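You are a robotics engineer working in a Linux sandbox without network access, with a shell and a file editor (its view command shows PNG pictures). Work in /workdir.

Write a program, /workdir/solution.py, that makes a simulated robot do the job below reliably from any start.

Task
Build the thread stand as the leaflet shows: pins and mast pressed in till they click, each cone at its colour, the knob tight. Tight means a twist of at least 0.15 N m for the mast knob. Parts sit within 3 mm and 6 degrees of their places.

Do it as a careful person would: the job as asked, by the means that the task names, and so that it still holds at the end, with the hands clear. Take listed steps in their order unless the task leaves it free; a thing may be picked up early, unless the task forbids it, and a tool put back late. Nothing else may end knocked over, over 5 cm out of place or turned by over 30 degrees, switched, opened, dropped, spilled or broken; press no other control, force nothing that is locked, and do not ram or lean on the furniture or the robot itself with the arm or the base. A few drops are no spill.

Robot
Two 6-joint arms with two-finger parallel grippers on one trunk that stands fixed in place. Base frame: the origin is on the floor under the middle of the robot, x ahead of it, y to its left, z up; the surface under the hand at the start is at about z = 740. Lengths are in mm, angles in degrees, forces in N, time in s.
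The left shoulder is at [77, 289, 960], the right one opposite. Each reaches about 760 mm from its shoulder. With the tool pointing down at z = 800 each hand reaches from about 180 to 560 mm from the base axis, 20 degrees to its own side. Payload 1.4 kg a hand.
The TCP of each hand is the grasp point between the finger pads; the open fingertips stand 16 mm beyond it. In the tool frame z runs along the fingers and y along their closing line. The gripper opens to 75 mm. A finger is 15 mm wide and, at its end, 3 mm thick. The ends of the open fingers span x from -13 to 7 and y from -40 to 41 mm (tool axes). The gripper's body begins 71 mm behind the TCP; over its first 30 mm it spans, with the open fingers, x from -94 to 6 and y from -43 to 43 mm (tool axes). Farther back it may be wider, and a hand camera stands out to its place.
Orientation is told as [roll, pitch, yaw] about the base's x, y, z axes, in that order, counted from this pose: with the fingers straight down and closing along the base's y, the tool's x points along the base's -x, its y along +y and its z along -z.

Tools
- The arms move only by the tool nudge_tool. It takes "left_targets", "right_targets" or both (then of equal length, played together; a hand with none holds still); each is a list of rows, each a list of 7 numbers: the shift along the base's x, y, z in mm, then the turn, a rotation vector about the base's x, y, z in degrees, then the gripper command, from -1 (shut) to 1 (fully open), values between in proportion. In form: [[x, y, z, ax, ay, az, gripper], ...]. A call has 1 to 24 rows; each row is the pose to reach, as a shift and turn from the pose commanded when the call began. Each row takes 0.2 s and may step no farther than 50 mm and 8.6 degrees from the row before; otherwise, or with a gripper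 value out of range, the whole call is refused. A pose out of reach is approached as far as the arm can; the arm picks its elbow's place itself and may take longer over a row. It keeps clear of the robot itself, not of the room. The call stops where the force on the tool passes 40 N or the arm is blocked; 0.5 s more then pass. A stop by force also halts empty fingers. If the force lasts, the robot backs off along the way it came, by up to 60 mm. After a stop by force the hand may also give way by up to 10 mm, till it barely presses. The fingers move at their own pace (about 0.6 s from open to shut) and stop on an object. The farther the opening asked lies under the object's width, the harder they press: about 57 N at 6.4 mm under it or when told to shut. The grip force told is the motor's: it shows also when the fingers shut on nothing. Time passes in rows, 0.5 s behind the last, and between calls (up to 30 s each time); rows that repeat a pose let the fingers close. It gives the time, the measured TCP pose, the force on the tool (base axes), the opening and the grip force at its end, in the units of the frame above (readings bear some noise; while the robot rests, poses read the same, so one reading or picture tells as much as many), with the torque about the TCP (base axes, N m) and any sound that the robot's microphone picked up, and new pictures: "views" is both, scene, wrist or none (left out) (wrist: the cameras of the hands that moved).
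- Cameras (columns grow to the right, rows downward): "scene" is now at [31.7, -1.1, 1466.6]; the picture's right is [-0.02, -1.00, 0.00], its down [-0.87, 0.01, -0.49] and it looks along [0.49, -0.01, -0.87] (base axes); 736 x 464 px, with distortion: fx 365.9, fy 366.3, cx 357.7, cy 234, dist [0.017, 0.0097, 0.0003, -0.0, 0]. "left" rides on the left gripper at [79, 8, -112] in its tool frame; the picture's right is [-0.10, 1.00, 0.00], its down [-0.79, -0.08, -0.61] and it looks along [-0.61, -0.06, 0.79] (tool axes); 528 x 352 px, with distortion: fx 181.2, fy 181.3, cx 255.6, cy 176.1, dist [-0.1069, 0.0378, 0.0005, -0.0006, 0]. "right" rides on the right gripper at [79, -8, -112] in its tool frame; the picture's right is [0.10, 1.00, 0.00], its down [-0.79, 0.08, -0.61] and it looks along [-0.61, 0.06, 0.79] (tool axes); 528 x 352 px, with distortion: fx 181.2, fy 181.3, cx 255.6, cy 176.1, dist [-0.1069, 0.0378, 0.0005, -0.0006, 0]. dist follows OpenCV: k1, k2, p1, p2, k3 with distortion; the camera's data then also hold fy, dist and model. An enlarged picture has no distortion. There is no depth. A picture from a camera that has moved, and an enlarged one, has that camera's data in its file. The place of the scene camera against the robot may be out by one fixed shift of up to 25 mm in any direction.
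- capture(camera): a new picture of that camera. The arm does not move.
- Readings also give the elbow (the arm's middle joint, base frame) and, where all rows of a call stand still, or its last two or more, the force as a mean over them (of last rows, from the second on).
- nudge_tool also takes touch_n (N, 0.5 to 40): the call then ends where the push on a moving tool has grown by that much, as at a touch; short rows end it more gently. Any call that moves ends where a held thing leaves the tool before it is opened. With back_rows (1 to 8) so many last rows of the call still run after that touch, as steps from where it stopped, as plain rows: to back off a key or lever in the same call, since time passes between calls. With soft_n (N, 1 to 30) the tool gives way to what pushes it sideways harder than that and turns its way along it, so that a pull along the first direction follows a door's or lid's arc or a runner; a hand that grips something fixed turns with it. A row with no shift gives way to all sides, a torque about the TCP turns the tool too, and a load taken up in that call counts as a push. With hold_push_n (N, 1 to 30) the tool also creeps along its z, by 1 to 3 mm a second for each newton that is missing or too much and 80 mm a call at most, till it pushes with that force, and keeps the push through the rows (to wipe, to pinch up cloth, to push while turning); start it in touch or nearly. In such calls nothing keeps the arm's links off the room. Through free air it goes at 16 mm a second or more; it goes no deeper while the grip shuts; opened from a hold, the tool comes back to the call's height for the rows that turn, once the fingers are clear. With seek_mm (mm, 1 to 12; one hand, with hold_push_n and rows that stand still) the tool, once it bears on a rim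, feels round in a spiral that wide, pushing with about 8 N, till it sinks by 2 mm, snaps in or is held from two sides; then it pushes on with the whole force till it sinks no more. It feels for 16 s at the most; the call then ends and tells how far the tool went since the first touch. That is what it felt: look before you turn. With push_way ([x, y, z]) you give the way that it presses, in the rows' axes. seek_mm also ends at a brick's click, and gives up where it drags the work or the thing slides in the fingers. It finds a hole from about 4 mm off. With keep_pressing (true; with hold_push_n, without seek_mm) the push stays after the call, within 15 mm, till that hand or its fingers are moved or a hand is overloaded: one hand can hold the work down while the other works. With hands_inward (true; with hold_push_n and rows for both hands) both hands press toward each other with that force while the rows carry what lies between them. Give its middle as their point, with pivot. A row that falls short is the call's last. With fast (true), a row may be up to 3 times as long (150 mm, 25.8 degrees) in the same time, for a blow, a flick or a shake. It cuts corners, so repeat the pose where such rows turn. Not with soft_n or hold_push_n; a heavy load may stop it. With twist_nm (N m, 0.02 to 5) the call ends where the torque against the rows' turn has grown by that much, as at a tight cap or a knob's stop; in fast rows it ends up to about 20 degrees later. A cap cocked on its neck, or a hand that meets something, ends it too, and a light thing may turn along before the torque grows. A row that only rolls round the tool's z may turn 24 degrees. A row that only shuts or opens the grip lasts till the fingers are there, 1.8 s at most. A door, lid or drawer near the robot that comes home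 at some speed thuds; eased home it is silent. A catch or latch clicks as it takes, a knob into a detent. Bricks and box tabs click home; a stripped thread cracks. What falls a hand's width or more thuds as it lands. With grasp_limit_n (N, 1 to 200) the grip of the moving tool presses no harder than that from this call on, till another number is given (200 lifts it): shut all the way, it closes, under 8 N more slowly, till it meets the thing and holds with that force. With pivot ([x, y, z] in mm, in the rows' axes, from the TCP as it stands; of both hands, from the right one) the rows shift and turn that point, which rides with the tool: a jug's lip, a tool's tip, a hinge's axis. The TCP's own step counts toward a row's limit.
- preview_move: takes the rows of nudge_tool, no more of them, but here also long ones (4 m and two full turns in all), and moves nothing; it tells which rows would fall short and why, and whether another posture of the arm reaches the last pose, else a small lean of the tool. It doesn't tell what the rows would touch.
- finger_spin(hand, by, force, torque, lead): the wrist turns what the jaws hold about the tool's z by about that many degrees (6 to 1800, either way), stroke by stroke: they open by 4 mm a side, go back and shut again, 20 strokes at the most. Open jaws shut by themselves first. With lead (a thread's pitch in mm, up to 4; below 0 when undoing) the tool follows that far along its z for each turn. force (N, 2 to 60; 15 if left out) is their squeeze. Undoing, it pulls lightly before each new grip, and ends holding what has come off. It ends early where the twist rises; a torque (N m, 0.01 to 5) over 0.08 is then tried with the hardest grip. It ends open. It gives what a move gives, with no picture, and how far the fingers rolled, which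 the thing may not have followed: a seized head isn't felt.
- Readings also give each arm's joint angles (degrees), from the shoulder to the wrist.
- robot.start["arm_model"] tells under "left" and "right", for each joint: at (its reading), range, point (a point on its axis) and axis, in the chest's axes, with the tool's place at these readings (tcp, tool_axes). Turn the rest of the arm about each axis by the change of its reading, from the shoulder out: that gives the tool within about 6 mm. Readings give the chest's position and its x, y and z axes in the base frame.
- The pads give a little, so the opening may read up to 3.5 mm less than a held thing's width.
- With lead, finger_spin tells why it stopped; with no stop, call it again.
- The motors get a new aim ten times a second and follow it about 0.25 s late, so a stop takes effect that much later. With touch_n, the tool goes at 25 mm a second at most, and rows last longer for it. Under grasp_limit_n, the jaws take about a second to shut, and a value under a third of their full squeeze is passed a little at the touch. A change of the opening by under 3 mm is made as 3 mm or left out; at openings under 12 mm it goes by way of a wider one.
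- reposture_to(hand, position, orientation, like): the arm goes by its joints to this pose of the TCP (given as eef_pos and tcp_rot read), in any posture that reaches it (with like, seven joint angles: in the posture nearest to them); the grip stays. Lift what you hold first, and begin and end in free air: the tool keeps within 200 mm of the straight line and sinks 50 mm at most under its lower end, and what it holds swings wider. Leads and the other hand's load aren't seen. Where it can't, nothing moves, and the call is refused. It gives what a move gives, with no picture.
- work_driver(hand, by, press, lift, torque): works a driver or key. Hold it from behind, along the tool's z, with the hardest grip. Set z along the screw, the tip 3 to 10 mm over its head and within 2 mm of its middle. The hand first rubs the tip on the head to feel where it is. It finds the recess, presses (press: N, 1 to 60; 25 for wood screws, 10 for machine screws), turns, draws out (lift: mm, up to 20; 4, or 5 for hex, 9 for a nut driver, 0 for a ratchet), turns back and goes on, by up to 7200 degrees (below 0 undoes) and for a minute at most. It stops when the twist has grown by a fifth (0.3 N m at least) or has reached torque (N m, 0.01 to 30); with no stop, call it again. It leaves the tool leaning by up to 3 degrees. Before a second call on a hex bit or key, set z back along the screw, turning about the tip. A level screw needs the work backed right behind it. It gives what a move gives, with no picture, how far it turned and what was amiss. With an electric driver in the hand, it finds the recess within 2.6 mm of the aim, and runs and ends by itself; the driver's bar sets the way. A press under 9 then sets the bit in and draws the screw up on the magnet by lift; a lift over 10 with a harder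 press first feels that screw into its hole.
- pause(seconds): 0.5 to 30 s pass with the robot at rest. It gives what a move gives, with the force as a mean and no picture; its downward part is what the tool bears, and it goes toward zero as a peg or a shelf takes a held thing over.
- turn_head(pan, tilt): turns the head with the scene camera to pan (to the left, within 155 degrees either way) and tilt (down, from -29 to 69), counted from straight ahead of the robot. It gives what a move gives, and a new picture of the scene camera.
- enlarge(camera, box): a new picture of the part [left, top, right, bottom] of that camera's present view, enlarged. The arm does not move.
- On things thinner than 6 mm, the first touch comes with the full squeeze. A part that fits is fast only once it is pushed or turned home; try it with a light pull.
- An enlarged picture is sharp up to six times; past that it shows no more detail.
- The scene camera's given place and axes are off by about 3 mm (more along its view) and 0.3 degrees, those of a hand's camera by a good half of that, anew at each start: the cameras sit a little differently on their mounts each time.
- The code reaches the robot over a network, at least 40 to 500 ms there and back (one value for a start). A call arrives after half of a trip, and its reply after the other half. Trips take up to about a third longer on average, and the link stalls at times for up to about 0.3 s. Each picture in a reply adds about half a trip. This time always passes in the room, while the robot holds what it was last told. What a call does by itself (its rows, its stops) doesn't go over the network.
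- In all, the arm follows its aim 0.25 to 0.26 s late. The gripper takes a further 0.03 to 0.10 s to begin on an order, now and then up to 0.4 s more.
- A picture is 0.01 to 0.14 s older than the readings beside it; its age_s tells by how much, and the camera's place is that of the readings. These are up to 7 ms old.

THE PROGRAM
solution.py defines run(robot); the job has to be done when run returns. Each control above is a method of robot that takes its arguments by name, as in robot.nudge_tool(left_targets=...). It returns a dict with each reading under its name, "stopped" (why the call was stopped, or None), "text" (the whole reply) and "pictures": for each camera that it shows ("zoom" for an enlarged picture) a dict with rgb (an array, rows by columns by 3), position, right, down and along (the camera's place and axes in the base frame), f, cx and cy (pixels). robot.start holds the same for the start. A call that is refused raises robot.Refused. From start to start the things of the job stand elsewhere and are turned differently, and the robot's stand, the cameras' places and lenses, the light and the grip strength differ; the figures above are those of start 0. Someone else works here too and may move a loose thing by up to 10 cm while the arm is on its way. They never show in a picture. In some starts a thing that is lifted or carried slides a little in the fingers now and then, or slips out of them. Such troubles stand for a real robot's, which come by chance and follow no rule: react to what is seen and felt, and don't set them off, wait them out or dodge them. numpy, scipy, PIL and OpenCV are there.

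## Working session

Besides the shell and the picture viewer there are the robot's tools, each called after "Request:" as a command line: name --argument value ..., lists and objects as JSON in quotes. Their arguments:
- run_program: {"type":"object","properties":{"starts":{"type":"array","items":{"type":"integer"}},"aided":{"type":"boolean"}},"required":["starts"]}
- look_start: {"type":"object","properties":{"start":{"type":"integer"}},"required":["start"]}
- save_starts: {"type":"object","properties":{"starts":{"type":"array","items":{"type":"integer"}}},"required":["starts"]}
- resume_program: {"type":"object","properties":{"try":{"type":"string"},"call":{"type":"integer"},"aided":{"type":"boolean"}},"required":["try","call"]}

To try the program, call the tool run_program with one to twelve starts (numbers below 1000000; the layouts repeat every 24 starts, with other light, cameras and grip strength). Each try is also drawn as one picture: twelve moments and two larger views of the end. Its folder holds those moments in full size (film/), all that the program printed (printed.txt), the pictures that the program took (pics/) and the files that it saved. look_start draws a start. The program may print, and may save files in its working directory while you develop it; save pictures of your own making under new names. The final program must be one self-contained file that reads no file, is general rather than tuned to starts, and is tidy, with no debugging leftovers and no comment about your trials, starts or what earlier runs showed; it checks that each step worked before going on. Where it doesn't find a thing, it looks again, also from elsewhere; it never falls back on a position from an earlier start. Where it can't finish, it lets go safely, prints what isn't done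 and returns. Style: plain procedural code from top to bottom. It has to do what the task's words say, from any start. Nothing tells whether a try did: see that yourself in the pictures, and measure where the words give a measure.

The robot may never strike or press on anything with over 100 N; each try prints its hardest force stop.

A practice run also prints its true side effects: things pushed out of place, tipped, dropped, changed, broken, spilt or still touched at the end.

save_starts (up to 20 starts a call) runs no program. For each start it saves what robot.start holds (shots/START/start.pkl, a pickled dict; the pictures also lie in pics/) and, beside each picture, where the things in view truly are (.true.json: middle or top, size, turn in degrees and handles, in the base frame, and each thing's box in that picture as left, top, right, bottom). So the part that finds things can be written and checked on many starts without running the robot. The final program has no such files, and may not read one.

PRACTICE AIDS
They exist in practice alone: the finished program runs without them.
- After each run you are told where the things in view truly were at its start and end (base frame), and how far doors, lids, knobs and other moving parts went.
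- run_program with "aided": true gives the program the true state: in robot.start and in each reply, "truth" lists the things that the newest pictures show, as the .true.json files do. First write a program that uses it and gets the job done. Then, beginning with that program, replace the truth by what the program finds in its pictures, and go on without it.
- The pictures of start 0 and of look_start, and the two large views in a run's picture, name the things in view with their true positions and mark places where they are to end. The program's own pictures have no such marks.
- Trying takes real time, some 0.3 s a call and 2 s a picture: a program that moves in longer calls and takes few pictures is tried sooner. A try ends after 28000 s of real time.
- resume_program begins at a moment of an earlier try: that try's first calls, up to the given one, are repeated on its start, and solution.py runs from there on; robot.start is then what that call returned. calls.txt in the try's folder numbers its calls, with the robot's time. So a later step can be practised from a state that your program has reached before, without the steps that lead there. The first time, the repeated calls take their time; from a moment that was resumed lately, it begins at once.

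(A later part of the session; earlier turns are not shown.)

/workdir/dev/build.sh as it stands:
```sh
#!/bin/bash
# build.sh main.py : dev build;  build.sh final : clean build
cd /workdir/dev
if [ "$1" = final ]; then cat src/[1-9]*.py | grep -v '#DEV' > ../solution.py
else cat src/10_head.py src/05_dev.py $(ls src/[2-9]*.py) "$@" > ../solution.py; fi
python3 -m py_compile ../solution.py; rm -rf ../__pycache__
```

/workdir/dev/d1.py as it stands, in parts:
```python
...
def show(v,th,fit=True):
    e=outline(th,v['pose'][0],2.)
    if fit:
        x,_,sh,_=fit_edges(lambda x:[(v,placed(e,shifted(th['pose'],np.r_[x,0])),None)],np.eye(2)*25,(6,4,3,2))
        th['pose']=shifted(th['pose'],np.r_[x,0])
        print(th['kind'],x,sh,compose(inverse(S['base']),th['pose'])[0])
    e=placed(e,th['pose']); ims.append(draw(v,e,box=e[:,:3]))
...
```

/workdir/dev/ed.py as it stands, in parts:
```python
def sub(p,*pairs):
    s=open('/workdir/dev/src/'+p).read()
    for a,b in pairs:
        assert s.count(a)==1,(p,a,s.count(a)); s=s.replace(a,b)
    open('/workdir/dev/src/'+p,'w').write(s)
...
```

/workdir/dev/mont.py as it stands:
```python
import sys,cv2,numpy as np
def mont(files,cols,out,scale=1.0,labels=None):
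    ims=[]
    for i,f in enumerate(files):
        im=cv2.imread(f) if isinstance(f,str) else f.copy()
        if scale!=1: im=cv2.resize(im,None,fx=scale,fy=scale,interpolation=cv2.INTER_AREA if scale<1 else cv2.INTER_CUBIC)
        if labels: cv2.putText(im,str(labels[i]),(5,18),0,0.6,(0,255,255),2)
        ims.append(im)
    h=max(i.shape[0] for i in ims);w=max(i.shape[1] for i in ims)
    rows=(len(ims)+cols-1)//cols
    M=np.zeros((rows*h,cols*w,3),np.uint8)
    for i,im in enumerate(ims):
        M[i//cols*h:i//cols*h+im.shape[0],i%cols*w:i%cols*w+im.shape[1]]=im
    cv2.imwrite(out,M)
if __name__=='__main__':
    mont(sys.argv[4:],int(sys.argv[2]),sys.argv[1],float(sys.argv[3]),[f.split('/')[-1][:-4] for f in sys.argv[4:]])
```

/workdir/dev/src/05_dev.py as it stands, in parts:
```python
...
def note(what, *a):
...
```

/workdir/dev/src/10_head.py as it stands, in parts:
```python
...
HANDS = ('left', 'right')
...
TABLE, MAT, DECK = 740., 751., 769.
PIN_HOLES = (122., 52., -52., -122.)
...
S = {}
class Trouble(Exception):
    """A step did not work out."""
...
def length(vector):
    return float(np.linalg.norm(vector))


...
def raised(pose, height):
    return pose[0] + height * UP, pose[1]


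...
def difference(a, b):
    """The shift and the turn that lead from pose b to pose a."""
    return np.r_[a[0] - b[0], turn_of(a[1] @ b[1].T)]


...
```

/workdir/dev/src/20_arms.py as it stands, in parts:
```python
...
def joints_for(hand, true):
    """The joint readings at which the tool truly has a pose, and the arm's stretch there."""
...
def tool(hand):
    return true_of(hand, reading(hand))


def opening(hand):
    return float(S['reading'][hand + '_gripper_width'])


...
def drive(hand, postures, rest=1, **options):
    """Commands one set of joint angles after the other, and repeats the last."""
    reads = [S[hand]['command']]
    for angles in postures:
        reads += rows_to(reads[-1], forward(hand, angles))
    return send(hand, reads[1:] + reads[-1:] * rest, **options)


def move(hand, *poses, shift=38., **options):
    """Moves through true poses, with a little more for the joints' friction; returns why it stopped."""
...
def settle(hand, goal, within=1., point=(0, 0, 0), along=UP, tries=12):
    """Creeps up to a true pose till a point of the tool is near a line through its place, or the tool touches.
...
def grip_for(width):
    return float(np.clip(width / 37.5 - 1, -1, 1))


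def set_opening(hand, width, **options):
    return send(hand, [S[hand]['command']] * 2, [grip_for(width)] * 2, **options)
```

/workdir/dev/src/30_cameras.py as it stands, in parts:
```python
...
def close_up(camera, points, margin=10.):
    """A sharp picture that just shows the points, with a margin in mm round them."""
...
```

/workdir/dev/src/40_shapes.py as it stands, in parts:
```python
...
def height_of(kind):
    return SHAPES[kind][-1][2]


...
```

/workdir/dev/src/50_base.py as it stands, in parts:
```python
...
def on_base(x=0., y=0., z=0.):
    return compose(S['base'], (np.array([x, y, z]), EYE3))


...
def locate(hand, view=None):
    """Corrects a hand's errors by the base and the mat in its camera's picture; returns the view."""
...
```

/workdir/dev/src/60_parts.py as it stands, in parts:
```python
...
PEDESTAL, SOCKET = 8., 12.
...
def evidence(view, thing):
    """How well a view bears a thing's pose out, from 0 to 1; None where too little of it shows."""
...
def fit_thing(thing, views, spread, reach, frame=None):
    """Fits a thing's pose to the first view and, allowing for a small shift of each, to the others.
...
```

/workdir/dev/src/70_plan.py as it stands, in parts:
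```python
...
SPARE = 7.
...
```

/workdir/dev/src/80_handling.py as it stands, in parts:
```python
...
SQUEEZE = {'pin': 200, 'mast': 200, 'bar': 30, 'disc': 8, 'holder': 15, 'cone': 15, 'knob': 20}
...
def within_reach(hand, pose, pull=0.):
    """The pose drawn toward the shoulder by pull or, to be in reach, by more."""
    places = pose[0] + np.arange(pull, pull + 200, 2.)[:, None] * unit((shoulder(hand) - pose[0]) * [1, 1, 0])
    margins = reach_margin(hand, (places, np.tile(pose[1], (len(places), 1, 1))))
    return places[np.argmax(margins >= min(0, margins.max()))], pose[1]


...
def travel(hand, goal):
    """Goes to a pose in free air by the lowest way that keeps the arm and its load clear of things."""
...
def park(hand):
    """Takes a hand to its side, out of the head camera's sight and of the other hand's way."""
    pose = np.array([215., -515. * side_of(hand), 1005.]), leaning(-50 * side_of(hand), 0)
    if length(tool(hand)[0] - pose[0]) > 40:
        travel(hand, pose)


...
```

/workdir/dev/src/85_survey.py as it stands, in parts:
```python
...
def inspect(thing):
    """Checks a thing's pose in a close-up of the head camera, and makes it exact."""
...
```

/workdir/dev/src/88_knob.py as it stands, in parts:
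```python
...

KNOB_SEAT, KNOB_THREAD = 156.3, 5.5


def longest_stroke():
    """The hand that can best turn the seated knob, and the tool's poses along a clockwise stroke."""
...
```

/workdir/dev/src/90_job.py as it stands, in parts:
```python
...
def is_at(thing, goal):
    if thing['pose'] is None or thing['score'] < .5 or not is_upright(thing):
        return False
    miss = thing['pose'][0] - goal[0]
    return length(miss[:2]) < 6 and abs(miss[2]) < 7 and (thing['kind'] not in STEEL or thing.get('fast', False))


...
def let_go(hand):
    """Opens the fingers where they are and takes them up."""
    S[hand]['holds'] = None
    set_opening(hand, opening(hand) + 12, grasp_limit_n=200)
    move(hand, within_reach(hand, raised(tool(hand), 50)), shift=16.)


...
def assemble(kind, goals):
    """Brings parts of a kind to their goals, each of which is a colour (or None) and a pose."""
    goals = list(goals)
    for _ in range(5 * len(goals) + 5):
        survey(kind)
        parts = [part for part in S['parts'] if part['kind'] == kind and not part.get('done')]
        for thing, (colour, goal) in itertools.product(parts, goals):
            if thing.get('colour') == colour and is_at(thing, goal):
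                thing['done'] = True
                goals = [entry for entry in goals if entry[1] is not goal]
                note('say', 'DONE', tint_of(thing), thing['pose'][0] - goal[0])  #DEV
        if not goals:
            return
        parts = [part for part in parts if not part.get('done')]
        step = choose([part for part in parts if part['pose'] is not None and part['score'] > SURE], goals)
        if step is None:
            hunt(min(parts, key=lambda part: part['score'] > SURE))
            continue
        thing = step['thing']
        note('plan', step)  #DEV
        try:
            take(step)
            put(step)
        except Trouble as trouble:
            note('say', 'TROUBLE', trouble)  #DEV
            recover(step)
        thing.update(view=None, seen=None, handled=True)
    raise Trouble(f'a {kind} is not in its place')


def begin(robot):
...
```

```bash
cd /workdir/runs/019_start13; wc -l log.txt; cut -c1-230 log.txt | head -150; ls
```

```text
185 log.txt
[246 396s] travel left 885 0 5.0 16
[249 402s] say mount left [  79.3    7.9 -112.5] [ 1.7  2.2 -2.3] 0.8
[250 402s] locate left [-10.   -4.9   1.4   0.5   1.2   0.2] 0.99 279 
[250 402s] travel left 885 0 5.0 5
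[253 407s] say mount left [  78.7    8.1 -112.3] [ 2.4  1.8 -3. ] 0.83
[254 407s] locate left [ 1.7  1.  -1.2  0.  -0.1 -0.1] 0.97 249 
[254 407s] travel left 885 0 5.0 6
[257 412s] say mount left [  79.3    8.  -112.8] [ 1.7  1.9 -2.6] 0.79
[258 412s] locate left [0.7 0.5 1.2 0.  0.  0.1] 1.0 266 
[258 412s] travel left 885 0 5.0 18
[259 418s] travel right 885 0 5.0 19
[262 424s] say mount right [  79.6   -8.6 -112.1] [ 1.2  1.7 -2.8] 0.93
[263 424s] locate right [-15.6   4.7  -1.2   4.8  -1.7   2.7] 0.93 235 
[263 424s] travel right 885 0 5.0 6
[266 429s] say mount right [  79.2   -8.8 -112.2] [ 1.6  2.1 -2.9] 0.95
[267 429s] locate right [-2.5 -4.  -3.2 -0.2 -0.3  0.2] 0.97 262 
[267 429s] travel right 885 0 5.0 7
[270 434s] say mount right [  79.6   -8.4 -112.6] [ 1.1  1.8 -2.5] 0.86
[271 434s] locate right [-0.5 -1.5 -0.7 -0.  -0.5 -0.2] 0.97 261 
[271 434s] travel right 885 0 5.0 21
[274 441s] say inspect knob 0.95 0.67 [-2.4  0.4 -0.  -0.1  0.  -0. ]
[274 441s] ==== PLAN knob left 9.77 from [-124. -229.  -18.] up to [  0.   0. 162.] last grip [-4.6  4.6 20.7] tilt 23 margin 50 J [63. 57. 67. 33. 97. 16.] > tilt 23 margin 61 J [ 30.  30.  72.  60.  75. -43.] cpu 2
[274 441s] travel left 970 0 2.0 28
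[277 452s] locate left [-1.8  0.7 -4.5  0.2 -0.1  0. ] 0.98 103 
[278 452s] take knob [ 0.7 -0.5  0.2 -0.5  0.3 -0. ] 0.65 0
[279 455s] settle left 1 [-1.4  0.9  0. ] 1.38 [-0.2  0.8 -0.3]
[283 461s] settle left 3 [ 0.5 -1.   0. ] 0.91 [ 0.3  1.  -0.3]
[284 464s] shut left at [ 303.  -171.1  771.3] miss [-0.1  0.8 -0.5 -0.3 -1.1  0.3] F [0.0, -1.4, -0.2] T [-0.02, 0.01, -0.03] w 23.7 g 16.7
[286 466s] travel left 970 0 2.0 15
[288 470s] locate left [-0.6 -0.3  1.   0.1  0.1  0.2] 0.98 150 
[289 470s] held knob [-1.  -0.2 -1.1  0.2 -0.4 -0.1] 0.67 w 23.7
[291 473s] locate left [-0.1 -0.2  0.7 -0.1  0.   0. ] 0.98 152 
[292 473s] held knob [-0.   0.3 -0.1  0.2  0.1 -0.1] 0.72 w 23.7
[296 480s] settle left 4 [-0.8 -0.2  0. ] 1.78 [-0.2 -0.7  0.1]
[297 480s]   SAYS nudge_tool stopped in row 4 (left hand): the force on the tool changed by as much as was asked; the commanded pose now lies on the row's line, as far along as the tool got | 
[297 482s] say dip [0.2 0.3 0.1] [0.1, 0.1, -0.3]
[300 485s] locate left [ 0.1  0.   0.1  0.  -0.  -0. ] 0.97 152 
[301 485s] held knob [ 0.2 -0.3  0.   0.   0.3 -0. ] 0.62 w 23.7
[308 496s] settle left 7 [ 0.8 -0.5  0. ] 0.87 [-0.5 -0.5 -0.1]
[309 496s]   SAYS nudge_tool stopped in row 4 (left hand): the force on the tool changed by as much as was asked; the commanded pose now lies on the row's line, as far along as the tool got | 
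[309 498s] say dip [ 1.3 -0.1 -0. ] [0.0, 0.9, 2.3]
[312 501s] locate left [-0.3 -0.3  0.1  0.   0.  -0. ] 0.98 152 
[313 501s] held knob [ 0.1 -0.1 -0.2  0.  -0.2 -0. ] 0.69 w 23.7
[315 505s] settle left 2 [0.2 0.3 0. ] 1.3 [-0.2 -0.6 -0. ]
[316 507s] say dip [-0.3  0.8  4.5] [-4.2, 2.7, 3.9]
[317 508s] lowered left at [429.4  59.3 948.8] miss [ 0.5 -0.9 -0.6  0.5  1.1 -0.1] F [-1.6, 0.3, -0.9] T [-0.07, -0.13, 0.0] w 23.7 g 17.1
[320 512s] travel left 885 0 0.97 22
[323 517s] say inspect knob 0.93 0.7 [ 0.1  0.1  0.   0.  -0.   0. ]
[323 517s] say DONE knob [0.1 0.1 0. ]
[323 517s] travel left 885 0 2.0 27
[326 526s] locate left [ 0.1 -0.4  0.8 -0.  -0.   0.1] 0.98 125 
[327 526s] take knob [ 0.4  0.7 -0.8 -0.1  0.  -0. ] 0.62 0
[327 526s] knob at [0.5 0.8 4.7]
[327 526s] travel left 1020 0 2.0 29
[330 535s] locate left [-0.4 -1.1  0.1 -0.3 -0.3 -0. ] 0.96 166 
[331 535s] take knob [ 2.3  0.4 -0.7  0.   0.2 -0. ] 0.67 0
[331 535s] knob at [2.8 1.2 4. ]
[333 538s] locate left [-0.8 -0.5 -0.1 -0.1 -0.1 -0.1] 0.95 156 
[337 544s] settle left 4 [0.6 1.3 0. ] 0.61 [0.  0.3 0.3]
[338 546s] shut left at [426.6  48.4 950.5] miss [-1.2 -0.9 -1.4  0.1 -0.2 -0.3] F [1.8, -2.5, 0.7] T [-0.04, 0.0, 0.03] w 23.7 g 17.0
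[340 553s] stroke 0 150 left at [432.6  58.2 949.2] miss [-3.1 -3.3 -2.7 -1.4  0.9  0.5] F [2.1, -3.2, 2.5] T [0.18, 0.17, 0.05] w 23.7 g 16.8
[342 555s]    truth [] ['truth']
[345 563s] locate left [ 0.4  0.2  0.1  0.  -0.2  0.1] 0.96 162 
[348 568s] settle left 3 [ 0.9 -0.9  0. ] 1.31 [-0.5  0.1 -0.1]
[349 570s] shut left at [427.4  49.1 948.9] miss [-0.4 -0.3 -2.6  0.5 -0.1  0.1] F [-2.3, 2.9, -0.1] T [-0.07, -0.06, -0.01] w 23.7 g 17.0
[351 577s] stroke 1 300 left at [433.5  58.6 947.9] miss [-2.1 -2.8 -3.6 -0.6  1.3  0.1] F [-5.3, -1.9, -2.9] T [0.09, -0.07, 0.07] w 23.7 g 16.6
[355 586s] locate left [-0.6  0.3 -0.1 -0.  -0.  -0.1] 0.94 157 
[355 586s] settle left 0 [ 0.3 -0.5  0. ] 0.56 [-0.   0.2  0.3]
[356 588s] shut left at [428.   49.9 951. ] miss [ 0.2  0.6 -0.1  0.1 -0.2  0. ] F [-1.3, 0.8, -0.2] T [0.02, 0.03, 0.01] w 23.7 g 17.5
[358 596s] stroke 2 450 left at [434.2  58.4 950.3] miss [-1.4 -3.1 -0.8 -0.7  1.1  0.5] F [-0.2, -1.6, -0.5] T [0.08, -0.11, 0.07] w 23.7 g 16.7
[362 604s] locate left [-0.3  0.3 -0.1  0.  -0.1 -0. ] 0.93 156 
[362 604s] settle left 0 [0.4 0.6 0. ] -0.35 [-0.2  0.1 -0.1]
[363 607s] shut left at [427.2  49.6 951.1] miss [-0.6  0.3  0.5  0.3 -0.1  0.5] F [-0.9, 1.1, 0.2] T [0.01, 0.06, -0.03] w 23.7 g 17.6
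[365 614s] stroke 3 600 left at [433.9  59.5 950. ] miss [-1.8 -1.9 -0.7 -1.   0.9  0.6] F [-4.6, 0.2, -0.8] T [0.11, 0.01, 0.06] w 23.7 g 17.7
[367 616s]    truth [] ['truth']
[370 623s] locate left [-0.3  0.  -0.1 -0.  -0.1 -0. ] 0.93 156 
[370 623s] settle left 0 [0.3 0.4 0. ] -0.11 [-0.4  0.1 -0.2]
[371 626s] shut left at [426.9  49.1 950.4] miss [-0.9 -0.2  0.1  0.6  0.   0.5] F [-2.3, 2.8, 0.4] T [-0.04, -0.05, -0.04] w 23.7 g 17.2
[373 633s] stroke 4 750 left at [433.7  59.4 949.3] miss [-1.9 -2.  -0.9 -1.4  0.4  0.6] F [-3.8, 0.2, -0.3] T [-0.09, 0.02, 0.05] w 23.7 g 17.7
[377 642s] locate left [-0.3  0.  -0.1 -0.  -0.  -0. ] 0.93 155 
[379 645s] settle left 2 [-0.7 -0.3  0. ] -0.54 [-0.1  0.1 -0.2]
[380 647s] shut left at [428.2  50.2 951.2] miss [ 0.4  0.9  1.4  0.3 -0.1  0.3] F [-2.9, 1.9, 0.0] T [-0.03, -0.06, -0.01] w 23.7 g 16.7
[382 654s] stroke 5 900 left at [433.4  58.4 949.9] miss [-2.2 -3.   0.1 -0.9  0.8  0.6] F [-3.0, 0.2, -0.7] T [0.01, 0.06, 0.05] w 23.7 g 16.8
[386 663s] locate left [-0.3  0.1 -0.1 -0.  -0.  -0. ] 0.92 156 
[387 665s] settle left 1 [-0.8  0.8  0. ] -0.06 [-0.2  0.4 -0.3]
[388 667s] shut left at [427.5  50.5 949.6] miss [-0.2  1.2  0.2  0.6 -0.   0.5] F [-0.2, -0.4, 2.2] T [0.01, 0.05, -0.01] w 23.7 g 17.6
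[390 674s] stroke 6 1050 left at [433.8  60.2 947.5] miss [-1.9 -1.3 -2.  -1.3  0.6  0.8] F [-2.7, 0.3, 0.4] T [0.09, 0.15, 0.04] w 23.7 g 17.8
[392 676s]    truth [] ['truth']
[395 683s] locate left [-0.1 -0.   0.  -0.  -0.1 -0. ] 0.92 154 
[400 691s] settle left 5 [ 0.4 -0.9  0. ] 0.52 [-0.6 -0.4 -0.2]
[401 694s] shut left at [427.   50.  948.5] miss [-0.7  0.6 -0.5  0.6  0.3  0.1] F [2.4, -1.7, 4.1] T [-0.11, 0.01, 0.02] w 23.7 g 17.3
[403 700s] stroke 7 1200 left at [433.3  59.5 947.3] miss [-2.3 -2.  -1.7 -0.9  0.   0.5] F [-3.2, -0.4, 0.6] T [0.15, 0.07, 0.08] w 23.7 g 16.7
[407 709s] locate left [-0.2 -0.1 -0.1 -0.  -0.  -0. ] 0.91 155 
[409 712s] settle left 2 [0.4 0.4 0. ] -1.36 [-0.6 -0.3 -0.1]
[410 715s] shut left at [427.3  50.3 950.3] miss [-0.4  1.   1.7  0.7  0.4  0.3] F [-3.5, 2.0, 0.2] T [-0.04, 0.01, -0.02] w 23.7 g 16.0
[412 722s] stroke 8 1350 left at [433.   59.5 948. ] miss [-2.7 -1.9 -0.6 -1.6 -0.3  0.8] F [-2.4, 0.9, 3.0] T [0.1, 0.29, 0.04] w 23.7 g 16.0
[416 731s] locate left [-0.1 -0.1 -0.1 -0.  -0.1 -0. ] 0.94 161 
[418 734s] settle left 2 [-0.6  0.8  0. ] -0.52 [-0.1  0.1 -0.3]
[419 736s] shut left at [427.   49.4 947.7] miss [-0.8  0.1 -0.4  0.2  0.1  0.4] F [2.7, -2.0, 2.6] T [-0.01, 0.01, -0.03] w 23.7 g 17.4
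[421 743s] stroke 9 1500 left at [433.6  59.1 946. ] miss [-2.  -2.4 -2.2 -1.   0.7  0.4] F [-1.3, -1.7, -0.1] T [0.12, -0.02, 0.04] w 23.7 g 17.4
[423 745s]    truth [] ['truth']
[426 752s] locate left [-0.1  0.1 -0.   0.  -0.1 -0. ] 0.93 156 
[428 756s] settle left 2 [-0.2 -0.3  0. ] 1.05 [-0.4 -0.2 -0.3]
[429 758s] shut left at [427.5  49.6 946.7] miss [-0.3  0.2 -1.   0.5  0.2  0.2] F [-0.8, 1.4, 0.4] T [-0.04, -0.02, -0.02] w 23.7 g 17.1
[431 766s] stroke 10 1650 left at [434.1  58.9 945.7] miss [-1.5 -2.6 -2.1 -0.5  0.6  0. ] F [-4.1, -0.7, 0.2] T [0.0, -0.17, 0.04] w 23.7 g 17.0
[435 774s] locate left [-0.2  0.  -0.  -0.  -0.  -0. ] 0.92 157 
[435 774s] settle left 0 [ 0.4 -0.3  0. ] 1.42 [-0.4 -0.2  0. ]
[436 777s] shut left at [426.7  49.9 945.7] miss [-1.   0.6 -1.6  0.6  0.   0.2] F [1.9, -3.2, 2.7] T [-0.05, 0.1, -0.01] w 23.7 g 17.6
[438 784s] stroke 11 1800 left at [433.6  58.6 944.4] miss [-2.  -2.9 -2.9 -0.8  0.7  0.2] F [-4.6, 0.7, 0.0] T [-0.08, -0.15, 0.02] w 23.7 g 17.3
[442 793s] locate left [-0.3 -0.2 -0.1 -0.  -0.  -0. ] 0.93 158 
[444 796s] settle left 2 [ 0.8 -0.3  0. ] 1.47 [-0.4 -0.2 -0.1]
[445 799s] shut left at [426.5  49.4 945.7] miss [-1.2  0.1 -1.3  0.5  0.3  0.1] F [-3.3, 3.6, -0.7] T [-0.01, 0.01, 0.03] w 23.7 g 17.3
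[447 806s] stroke 12 1950 left at [435.2  59.4 944.4] miss [-0.4 -2.1 -2.5 -0.3  1.   0.3] F [-4.9, 0.5, -0.5] T [0.0, -0.15, 0.06] w 23.7 g 17.1
[449 808s]    truth [] ['truth']
[452 815s] locate left [-0.1  0.   0.  -0.  -0.   0. ] 0.92 154 
[452 815s] settle left 0 [-0.1  0.2  0. ] -0.21 [-0.2  0.4  0. ]
[453 818s] shut left at [427.6  49.9 946.9] miss [-0.2  0.6  0.4  0.6 -0.1  0.5] F [-3.5, 2.7, 0.2] T [-0.12, -0.11, -0.05] w 23.7 g 16.9
[455 825s] stroke 13 2100 left at [433.5  58.7 946. ] miss [-2.2 -2.7 -0.5 -1.1  1.   0.4] F [-4.6, -1.2, 0.8] T [0.13, 0.07, 0.08] w 23.7 g 16.8
[459 834s] locate left [-0.1 -0.1 -0.  -0.  -0.  -0. ] 0.93 153 
[462 839s] settle left 3 [ 0.5 -0.6  0. ] 1.58 [-0.6 -0.3 -0. ]
[463 841s] shut left at [426.7  49.5 944.9] miss [-1.   0.1 -1.5  0.6  0.4  0.1] F [-3.4, 2.9, 0.2] T [-0.07, -0.04, -0.02] w 23.7 g 17.9
[464 841s]   SAYS nudge_tool stopped in row 13 (left hand): the torque grew by the amount asked; the commanded pose is now the measured one | 
[464 845s] stroke 14 2172 left at [427.4  56.  945.2] miss [ 0.5 -2.1 -1.2 -0.6 -0.7  1.9] F [-1.0, 1.3, -1.3] T [0.02, -0.09, -0.21] w 23.7 g 17.4
[466 846s]    truth [] ['truth']
[468 850s] locate left [-0.1 -0.1 -0.  -0.  -0.  -0. ] 0.89 152 
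[470 854s] settle left 2 [-0.3 -0.2  0. ] 0.92 [-0.  -0.1 -1.1]
[471 856s] shut left at [427.9  50.5 946.1] miss [ 0.1  1.2 -0.3  0.2  0.3  1.1] F [-3.4, 3.3, 0.0] T [-0.16, -0.12, -0.03] w 24.2 g 17.2
[473 858s]   fine 20 1 -0.67 Tz [-0.06, 0.02, 0.18] [2.6, -2.5, 4.5] 16.9
[474 859s]   fine 20 2 -2.81 Tz [-0.03, -0.02, 0.16] [2.0, -2.6, 4.4] 16.5
[475 860s]   fine 20 3 -4.7 Tz [-0.01, -0.03, 0.16] [0.4, -1.7, 1.1] 15.8
[476 862s]   fine 20 4 -6.37 Tz [-0.03, -0.06, 0.18] [2.5, -3.2, 3.5] 17.6
[477 863s]   fine 20 5 -8.31 Tz [-0.09, -0.01, 0.21] [2.1, -2.0, 2.4] 17.1
[478 864s]   fine 20 6 -10.06 Tz [-0.01, -0.01, 0.31] [1.9, -2.2, 3.5] 17.4
[479 865s]   fine 20 7 -11.78 Tz [-0.05, -0.05, 0.27] [1.5, -2.0, 2.8] 16.9
[480 867s]   fine 20 8 -13.93 Tz [-0.04, 0.03, 0.34] [2.3, -2.0, 2.6] 16.9
[481 868s]   fine 20 9 -21.02 Tz [0.01, 0.02, 0.38] [2.2, -3.7, 1.6] 16.8
[482 869s]   fine 20 10 -27.69 Tz [0.03, -0.02, 0.29] [3.5, -2.1, 0.5] 19.6
[483 870s]   fine 20 11 -33.92 Tz [-0.05, -0.02, 0.24] [2.7, -1.9, 0.7] 19.0
[484 872s]   fine 20 12 -40.1 Tz [0.02, 0.0, 0.15] [3.3, -2.6, 0.2] 18.2
[485 873s]   fine 20 13 -45.79 Tz [0.06, 0.0, 0.28] [3.3, -3.2, 0.3] 17.1
[486 874s]   fine 20 14 -51.22 Tz [0.02, 0.04, 0.37] [2.7, -3.2, -0.2] 17.1
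[487 874s]    truth [] ['truth']
[490 879s] locate left [-0.2 -0.1 -0.  -0.  -0.  -0. ] 0.93 158 
[490 879s] settle left 0 [ 0.5 -1.   0. ] 0.92 [-0.4 -0.2  0.1]
[491 882s] shut left at [427.5  50.4 945.3] miss [-0.2  1.1 -1.1  0.4  0.2  0.1] F [-3.0, 2.4, 0.0] T [-0.03, -0.04, -0.05] w 23.9 g 35.8
[493 883s]   fine 35 1 -0.15 Tz [-0.01, 0.02, 0.29] [2.5, -1.7, 2.6] 35.4
[494 884s]   fine 35 2 -1.77 Tz [0.1, 0.19, 0.37] [2.4, -2.3, 3.8] 35.9
[495 886s]   fine 35 3 -3.78 Tz [0.17, 0.16, 0.41] [3.3, -3.3, 3.3] 35.3
[496 887s]   fine 35 4 -5.72 Tz [0.21, 0.41, 0.45] [3.9, -2.9, 3.7] 36.2
[497 888s]   fine 35 5 -7.33 Tz [0.17, 0.24, 0.47] [2.8, -3.6, 3.5] 35.7
0274_inspect.jpg
0274_inspect.pkl
0274_survey.jpg
0274_survey.pkl
0278_take.jpg
0278_take.pkl
0289_held.jpg
0289_held.pkl
0292_held.jpg
0292_held.pkl
0301_held.jpg
0301_held.pkl
0313_held.jpg
0313_held.pkl
0318_put.jpg
0323_inspect.jpg
0323_inspect.pkl
0323_survey.jpg
0323_survey.pkl
0327_take.jpg
0327_take.pkl
0331_take.jpg
0331_take.pkl
0342_free.jpg
0367_free.jpg
0392_free.jpg
0423_free.jpg
0449_free.jpg
0466_free.jpg
0472_grab.jpg
0487_twisted.jpg
0492_grab.jpg
0507_twisted.jpg
0512_grab.jpg
0527_twisted.jpg
0531_take.jpg
0531_take.pkl
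0534_inspect.jpg
0534_inspect.pkl
calls.txt
film
film.png
log.txt
pics
printed.txt
solution.py
trace.pkl
```

```bash
cd /workdir/runs/019_start13; cut -c1-230 log.txt | tail -36; cat printed.txt | head; python3 ../../dev/mont.py /workdir/dev/a.png 4 0.7 0318_put.jpg 0342_free.jpg 0449_free.jpg 0466_free.jpg 0472_grab.jpg 0487_twisted.jpg 0492_grab.jpg 0507_twisted.jpg 0512_grab.jpg 0527_twisted.jpg 0531_take.jpg 0534_inspect.jpg
```

```text
[497 888s]   fine 35 5 -7.33 Tz [0.17, 0.24, 0.47] [2.8, -3.6, 3.5] 35.7
[498 890s]   fine 35 6 -9.33 Tz [0.04, 0.19, 0.45] [-0.3, -0.5, 0.9] 35.6
[499 891s]   fine 35 7 -11.13 Tz [0.09, 0.29, 0.53] [2.6, -2.9, 3.4] 35.7
[500 892s]   fine 35 8 -12.6 Tz [0.03, 0.04, 0.49] [1.7, -2.5, 2.7] 35.8
[501 894s]   fine 35 9 -20.65 Tz [0.08, 0.18, 0.49] [1.4, -2.2, 1.7] 36.0
[502 895s]   fine 35 10 -27.58 Tz [0.01, 0.02, 0.31] [2.3, -1.9, 0.9] 33.1
[503 896s]   fine 35 11 -32.58 Tz [0.1, -0.02, 0.48] [1.9, -1.9, 1.8] 31.9
[504 897s]   fine 35 12 -38.18 Tz [0.15, 0.14, 0.61] [2.4, -2.7, 1.9] 33.3
[505 899s]   fine 35 13 -43.6 Tz [0.13, 0.03, 0.68] [2.1, -2.6, 1.7] 33.2
[506 900s]   fine 35 14 -49.81 Tz [0.3, 0.2, 0.61] [3.2, -3.3, -0.2] 34.7
[507 900s]    truth [] ['truth']
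[510 905s] locate left [ 0.6 -0.2  0.1 -0.  -0.1  0.1] 0.96 163 
[510 905s] settle left 0 [ 0.9 -0.7  0. ] 0.73 [-0.4 -0.  -0. ]
[511 907s] shut left at [427.2  50.2 945.3] miss [-0.6  0.9 -1.1  0.5  0.2  0.2] F [-3.6, 3.0, 0.3] T [-0.09, -0.13, -0.08] w 24.2 g 59.9
[513 909s]   fine 200 1 -0.06 Tz [0.06, 0.11, 0.33] [1.3, -2.0, -0.2] 60.0
[514 910s]   fine 200 2 -0.74 Tz [-0.11, 0.01, 0.52] [1.9, -1.9, 1.3] 60.2
[515 911s]   fine 200 3 -2.63 Tz [0.14, 0.24, 0.61] [-0.6, -1.7, -1.0] 60.0
[516 912s]   fine 200 4 -4.58 Tz [0.41, 0.36, 0.67] [2.9, -3.9, 3.0] 60.5
[517 914s]   fine 200 5 -6.57 Tz [0.32, 0.4, 0.67] [4.0, -4.7, 1.9] 59.6
[518 915s]   fine 200 6 -8.43 Tz [0.3, 0.51, 0.71] [2.4, -3.2, 3.0] 60.3
[519 916s]   fine 200 7 -10.63 Tz [0.22, 0.53, 0.72] [2.9, -3.9, 3.8] 59.9
[520 917s]   fine 200 8 -12.19 Tz [0.24, 0.49, 0.74] [2.8, -3.3, 2.4] 60.1
[521 919s]   fine 200 9 -19.8 Tz [0.53, 0.54, 0.92] [3.4, -4.4, 3.5] 60.0
[522 920s]   fine 200 10 -25.28 Tz [0.47, 0.55, 0.93] [2.5, -5.4, 3.9] 60.2
[523 921s]   fine 200 11 -30.87 Tz [0.42, 0.48, 0.97] [1.9, -5.0, 3.2] 59.9
[524 922s]   fine 200 12 -37.64 Tz [0.31, 0.23, 0.76] [0.1, -2.9, -0.4] 59.9
[525 924s]   fine 200 13 -42.39 Tz [0.54, 0.31, 1.04] [-0.1, -3.0, 0.2] 60.0
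[526 925s]   fine 200 14 -47.51 Tz [0.48, 0.41, 1.08] [3.2, -5.8, 2.5] 59.8
[527 925s]    truth [] ['truth']
[530 928s] locate left [-0.2 -1.  -0.3 -0.1  0.1 -0. ] 0.98 183 
[531 928s] take knob [-1.3 -0.5  0.4 -0.  -0.3  0. ] 0.41 0
[531 928s] knob at [1.5 0.8 4.4]
[531 928s] travel left 1020 0 2.0 19
[534 936s] say inspect knob 0.16 0.27 [ 1.7  0.8  0.   0.  -0.   0. ]
[534 936s] found knob 0.67 [153.  14. -17.] [-0.9  0.4  0. ]
[534 936s] knob at [ 153.    14.3 -172.8]
```

View /workdir/dev/a.png

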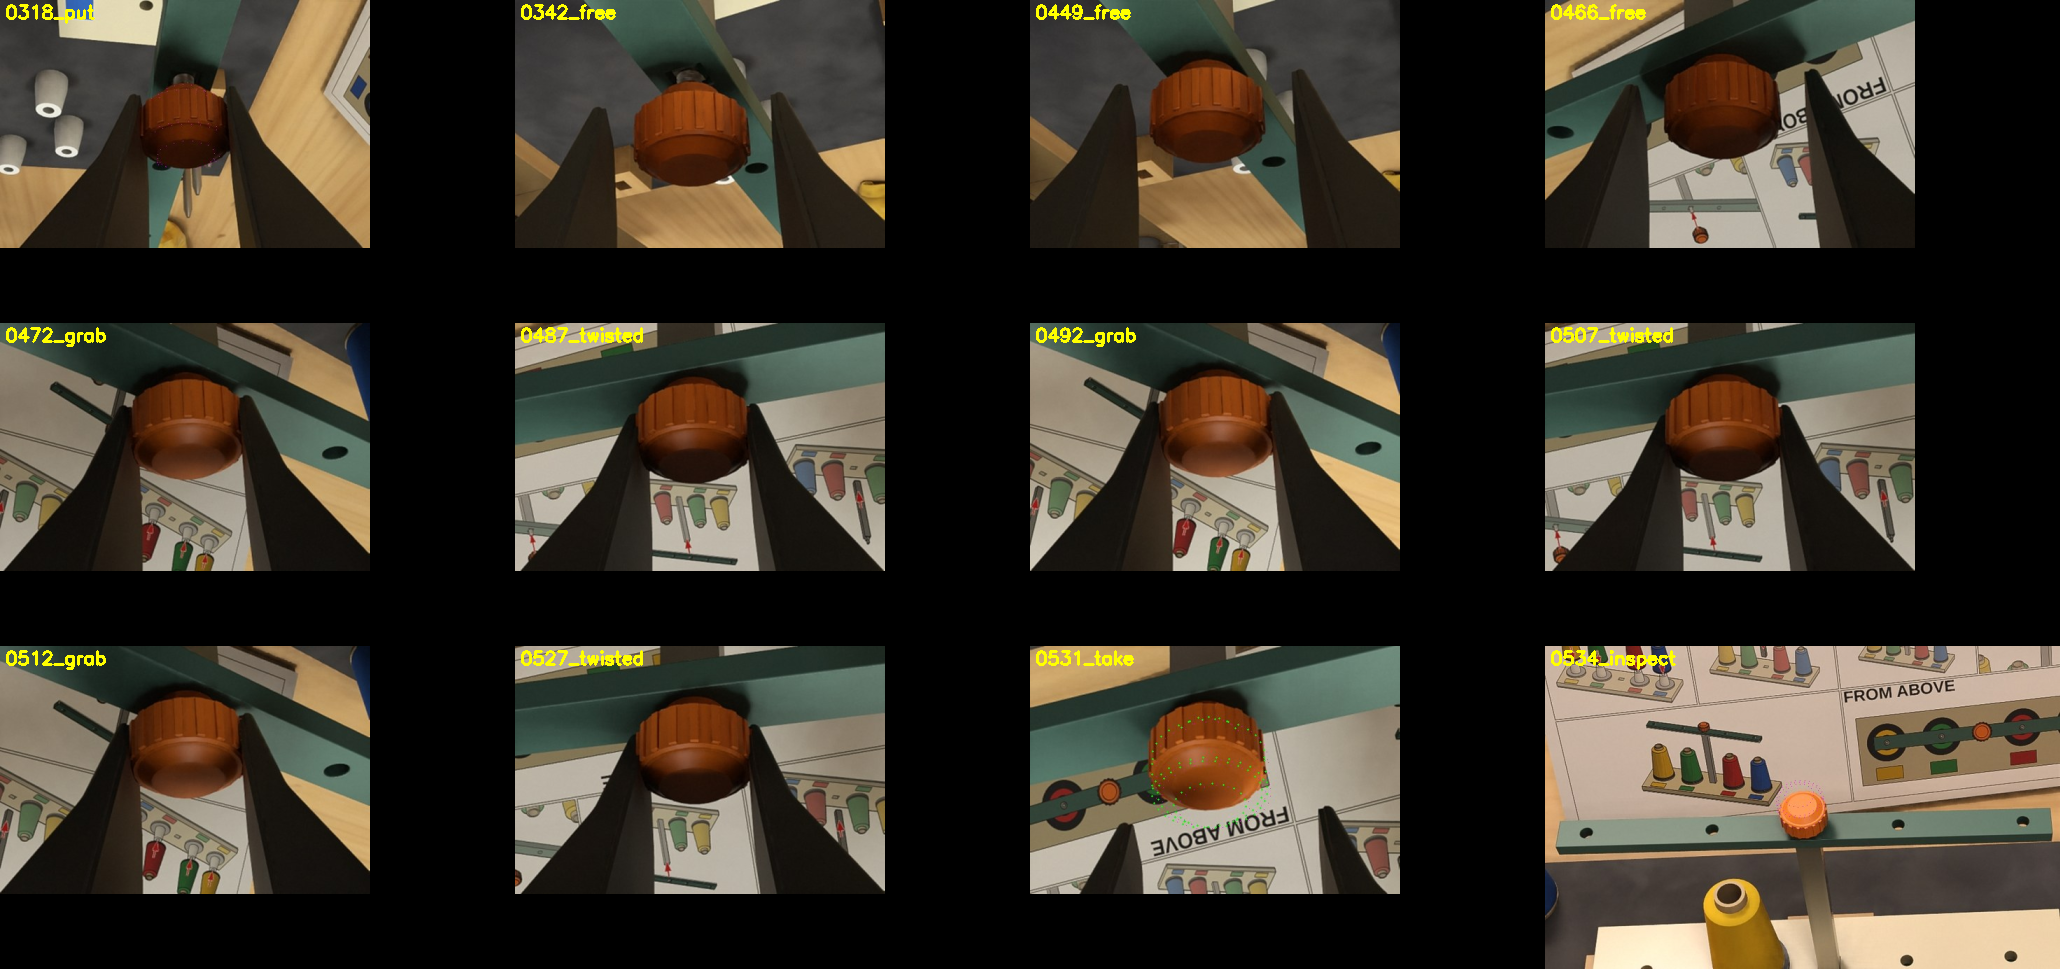

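View /workdir/runs/019_start13/film.png

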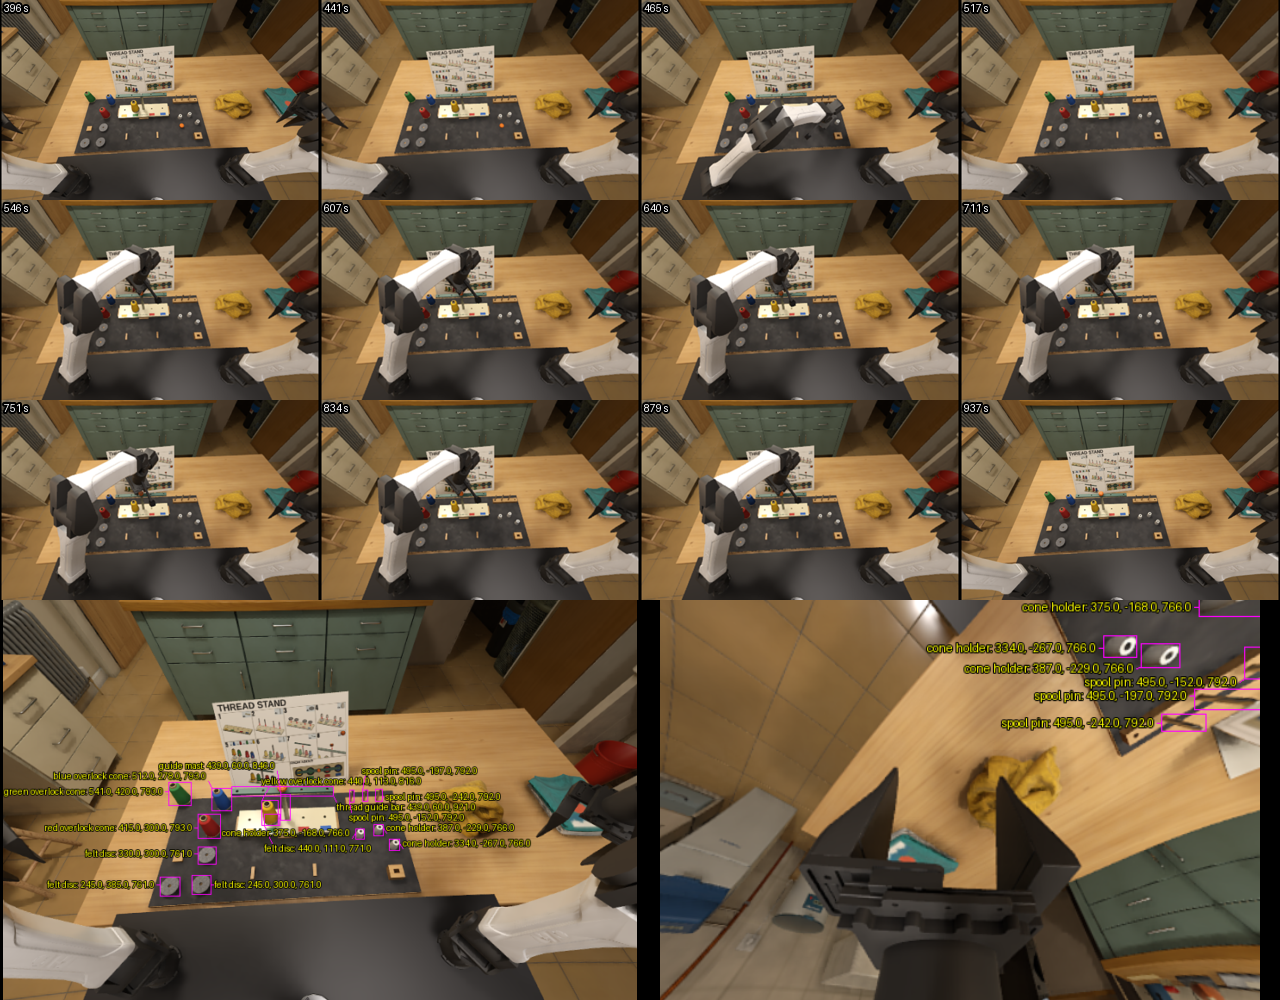

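```bash
cd /workdir/dev; cat ed.py; cat mock.py; cat >> src/88_knob.py <<'EOF'


def grip_knob(hand, stroke, force):
    """Goes back along a stroke to its start and shuts the fingers; returns whether the knob is between them."""
    move(hand, *stroke[nearest_of(hand, stroke)::-1], shift=12.)
    locate(hand)
    settle(hand, stroke[0], 1.2)
    set_opening(hand, 0, grasp_limit_n=force)
    note('state', hand, 'shut', stroke[0])  #DEV
    return abs(opening(hand) - KNOB_WIDTH) < 5


def nearest_of(hand, stroke):
    return int(np.argmin([length(difference(tool(hand), pose)[3:]) for pose in stroke]))


def twist(hand):
    return S['reading'][hand + '_ft_torque'][2]


def tighten(hand, stroke, friction):
    """Turns the knob on in small steps till it is tight; the grip would slip before the thread suffers."""
    for pose in stroke[1:9] if grip_knob(hand, stroke, 30) else ():
        drive(hand, [joints_for(hand, pose)[0]])
        note('state', hand, f'tighten {friction}', pose)  #DEV
        if twist(hand) - friction > TIGHT:
            return True
    return False


def screw(height):
    """Screws the knob down from a height, stroke by stroke; returns the hand and whether the knob came tight."""
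    hand, seated = longest_stroke()
    S[hand]['grip'] = grip_for(KNOB_WIDTH + 2 * SPARE)
    for end in (seated[-1], seated[0]):
        travel(hand, raised(end, height + 28))
        locate(hand)
    frictions, tight = [], False
    for _ in range(int(60 * (height + 3) / (len(seated) - 1)) + 4):
        stroke = [raised(pose, max(height, 0) - k / 40) for k, pose in enumerate(seated)]
        if not grip_knob(hand, stroke, SQUEEZE['knob']):
            break
        stopped = move(hand, *stroke[1:], twist_nm=.25)
        height -= nearest_of(hand, stroke) / 60
        note('state', hand, f'stroke {height:.1f}', stroke[nearest_of(hand, stroke)])  #DEV
        if height > 1 and not stopped:
            frictions.append(twist(hand))
        elif height < -1 or stopped:
            set_opening(hand, KNOB_WIDTH + 2 * SPARE)
            tight = tighten(hand, stroke, max(np.median(frictions or [.1]), 0))
        if tight:
            break
        set_opening(hand, KNOB_WIDTH + 2 * SPARE)
    set_opening(hand, KNOB_WIDTH + 2 * SPARE, grasp_limit_n=200)
    move(hand, within_reach(hand, raised(tool(hand), 30)), shift=10.)
    park(hand)
    return tight


def knob_height(knob):
    """How far above its seat the head camera sees the knob; None if it is not on the mast."""
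    view = close_up('scene', on_base(0, 0, KNOB_SEAT + 12)[0], 50)
    best = (.5, None)
    for height in (0, 2, 4, 6):
        knob['pose'] = on_base(0, 0, KNOB_SEAT + height)
        knob['pose'], share = fit_thing(knob, [view], (.3, 1, 2, .3, .3, .1), 2.5)
        score = (evidence(view, knob) or 0) + .4 * (share - .8)
        note('say', 'knob height', knob['pose'][0] - on_base(0, 0, KNOB_SEAT)[0], score, share)  #DEV
        if score > best[0]:
            best = (score, knob['pose'][0][2] - DECK - KNOB_SEAT)
    knob['pose'] = None if best[1] is None else on_base(0, 0, KNOB_SEAT + best[1])
    return best[1]
EOF
python3 - <<'EOF'
from ed import *
sub('88_knob.py', ("KNOB_SEAT, KNOB_THREAD = 156.3, 5.5\n", "KNOB_SEAT, KNOB_THREAD, KNOB_WIDTH = 156.3, 5.5, 25.\nTIGHT = .3  # N m, twice what is asked\n"),
  ('''stroke by stroke; returns the hand and whether the knob came tight."""''', '''stroke by stroke; returns whether it came tight.\n\n    The poses of a stroke lie 6 degrees apart, and the thread\'s pitch is 1 mm.\n    """'''))
sub('90_job.py', ("        except Trouble as trouble:\n", "        except (Trouble, S['robot'].Refused) as trouble:\n"))
EOF
cat >> src/90_job.py <<'EOF'


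def fasten_knob():
    knob = next(part for part in S['parts'] if part['kind'] == 'knob')
    height = None
    for _ in range(4):
        if height is None:
            knob['done'] = False
            assemble('knob', [(None, on_base(0, 0, KNOB_SEAT + KNOB_THREAD))])
            height = KNOB_THREAD
        tight = screw(height)
        height = knob_height(knob)
        if tight and height is not None and height < 2:
            return
    raise Trouble('the knob does not come tight')


def check_stand():
    """Looks once more at the parts that show."""
    for part in S['parts']:
        if part['kind'] in ('cone', 'bar'):
            before = part['pose']
            inspect(part)
            if not is_at(part, before):
                raise Trouble(f'a {part["kind"]} is no longer in its place')


def run(robot):
    left = ['pins', 'felt discs', 'holders', 'cones', 'mast', 'guide bar', 'knob', 'last check']
    try:
        begin(robot)
        holes = [on_base(0, y) for y in PIN_HOLES]
        felt = height_of('disc')
        for kind, goals in (('pin', [(None, raised(hole, -SOCKET)) for hole in holes]),
                            ('disc', [(None, hole) for hole in holes[::-1]]),
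                            ('holder', [(None, raised(hole, felt)) for hole in holes]),
                            ('cone', [(colour, raised(hole, felt)) for colour, hole in zip(S['labels'], holes)][::-1]),
                            ('mast', [(None, on_base(0, 0, -SOCKET))]),
                            ('bar', [(None, on_base(0, 0, KNOB_SEAT - height_of('bar')))])):
            assemble(kind, goals)
            left.pop(0)
        fasten_knob()
        left.pop(0)
        check_stand()
        print('The thread stand is built.')
    except (Trouble, robot.Refused) as trouble:
        for hand in HANDS:
            if S[hand]['holds'] is not None:
                let_go(hand)
        print(f'Stopped: {trouble}. Not done: {", ".join(left)}.')
        note('say', 'STOPPED', trouble, left)  #DEV
EOF
cat > x0.py <<'EOF'
EOF
./build.sh x0.py; echo built
```

```text
def sub(p,*pairs):
    s=open('/workdir/dev/src/'+p).read()
    for a,b in pairs:
        assert s.count(a)==1,(p,a,s.count(a)); s=s.replace(a,b)
    open('/workdir/dev/src/'+p,'w').write(s)
def cut(p,name,new):
    import re
    s=open('/workdir/dev/src/'+p).read(); m=re.search(r'^def '+name+r'\(.*?(?=\n\n\n|\Z)',s,re.S|re.M); assert m,name
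    open('/workdir/dev/src/'+p,'w').write((s[:m.start()]+new.strip('\n')+s[m.end():]).rstrip('\n')+'\n')
"""perfect-kinematics mock: exercises planning and motion code without pictures"""
import p1, off
from p1 import *
G=off.__dict__
class Mock:
    Refused=Exception
    def __init__(s): s.cmd={h:reading(h) for h in HANDS}; s.r=dict(S['reading']); s.rows=0; s.calls=0; s.low=99
    def nudge_tool(s,views=None,**kw):
        h='left' if 'left_targets' in kw else 'right'; rows=np.array(kw[h+'_targets']); assert 1<=len(rows)<=24
        prev=s.cmd[h]
        for row in rows:
            p=displaced(s.cmd[h],row[:6]); d=difference(p,prev); assert length(d[:3])<=50 and length(d[3:])<=8.6,d; prev=p
            m=reach_margin(h,p)
            if m<-5 and m<s.low: s.low=m; print('    out of reach',h,p[0],m,joints_for(h,p))
        s.cmd[h]=p; R=p[1]@DOWN; s.rows+=len(rows); s.calls+=1
        s.r[h+'_eef_pos']=p[0]; s.r[h+'_tcp_rot']=np.degrees([np.arctan2(R[2,1],R[2,2]),-np.arcsin(R[2,0]),np.arctan2(R[1,0],R[0,0])])
        w=37.5*(rows[-1][6]+1); s.r[h+'_gripper_width']=w if w>0 else S['w']-1
        s.r.update(stopped=None,text='heard: snap'); return dict(s.r)
def nt(what,*a):
    if what=='travel' and (a[3]<0 or V): print('    travel',*a)
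    if what=='say' and a[0]=='TROUBLE': print('   ',*a)
    if what=='plan': S['w']=a[0]['width']; print('  ',tint_of(a[0]['thing']),desc(a[0]),end='\n' if V else '')
def sv(kind):
    for h in HANDS: park(h)
def hunt_(t): raise Trouble('hunt '+t['kind'])
G.update(find_mount=lambda *a:None,note=nt,locate=lambda h:dict(located=True),balance=lambda v:S['grey'].update(left=1,right=1),close_up=lambda *a:None,fit_thing=lambda t,*a:(t['pose'],1),evidence=lambda *a:1,survey=sv,hunt=hunt_,JOINT_PLAY=np.zeros(6))
V='v' in sys.argv
if __name__=='__main__':
  for n in [int(a) for a in sys.argv[1:] if a!='v']:
    world(n); S.update(grey={},heard=''); S['robot']=m=Mock(); print('==',n); t0=time.time()
    for t in S['parts']: t.update(score=1,view=None)
    for h in HANDS: park(h); calibrate(h)
    try:
        assemble('pin',[(None,on_base(0,y,-12)) for y in PIN_HOLES])
        assemble('disc',[(None,on_base(0,y,0)) for y in PIN_HOLES[::-1]])
        assemble('holder',[(None,on_base(0,y,4.8)) for y in PIN_HOLES])
        assemble('cone',[(c,on_base(0,y,4.8)) for c,y in zip(S['labels'],PIN_HOLES)][::-1])
        assemble('mast',[(None,on_base(0,0,-12))]); assemble('bar',[(None,on_base(0,0,148.3))]); assemble('knob',[(None,on_base(0,0,161.8))])
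    except Trouble as e: print('TROUBLE',e)
    print('\n  rows',m.rows,'calls',m.calls,'cpu',round(time.time()-t0))
built
```

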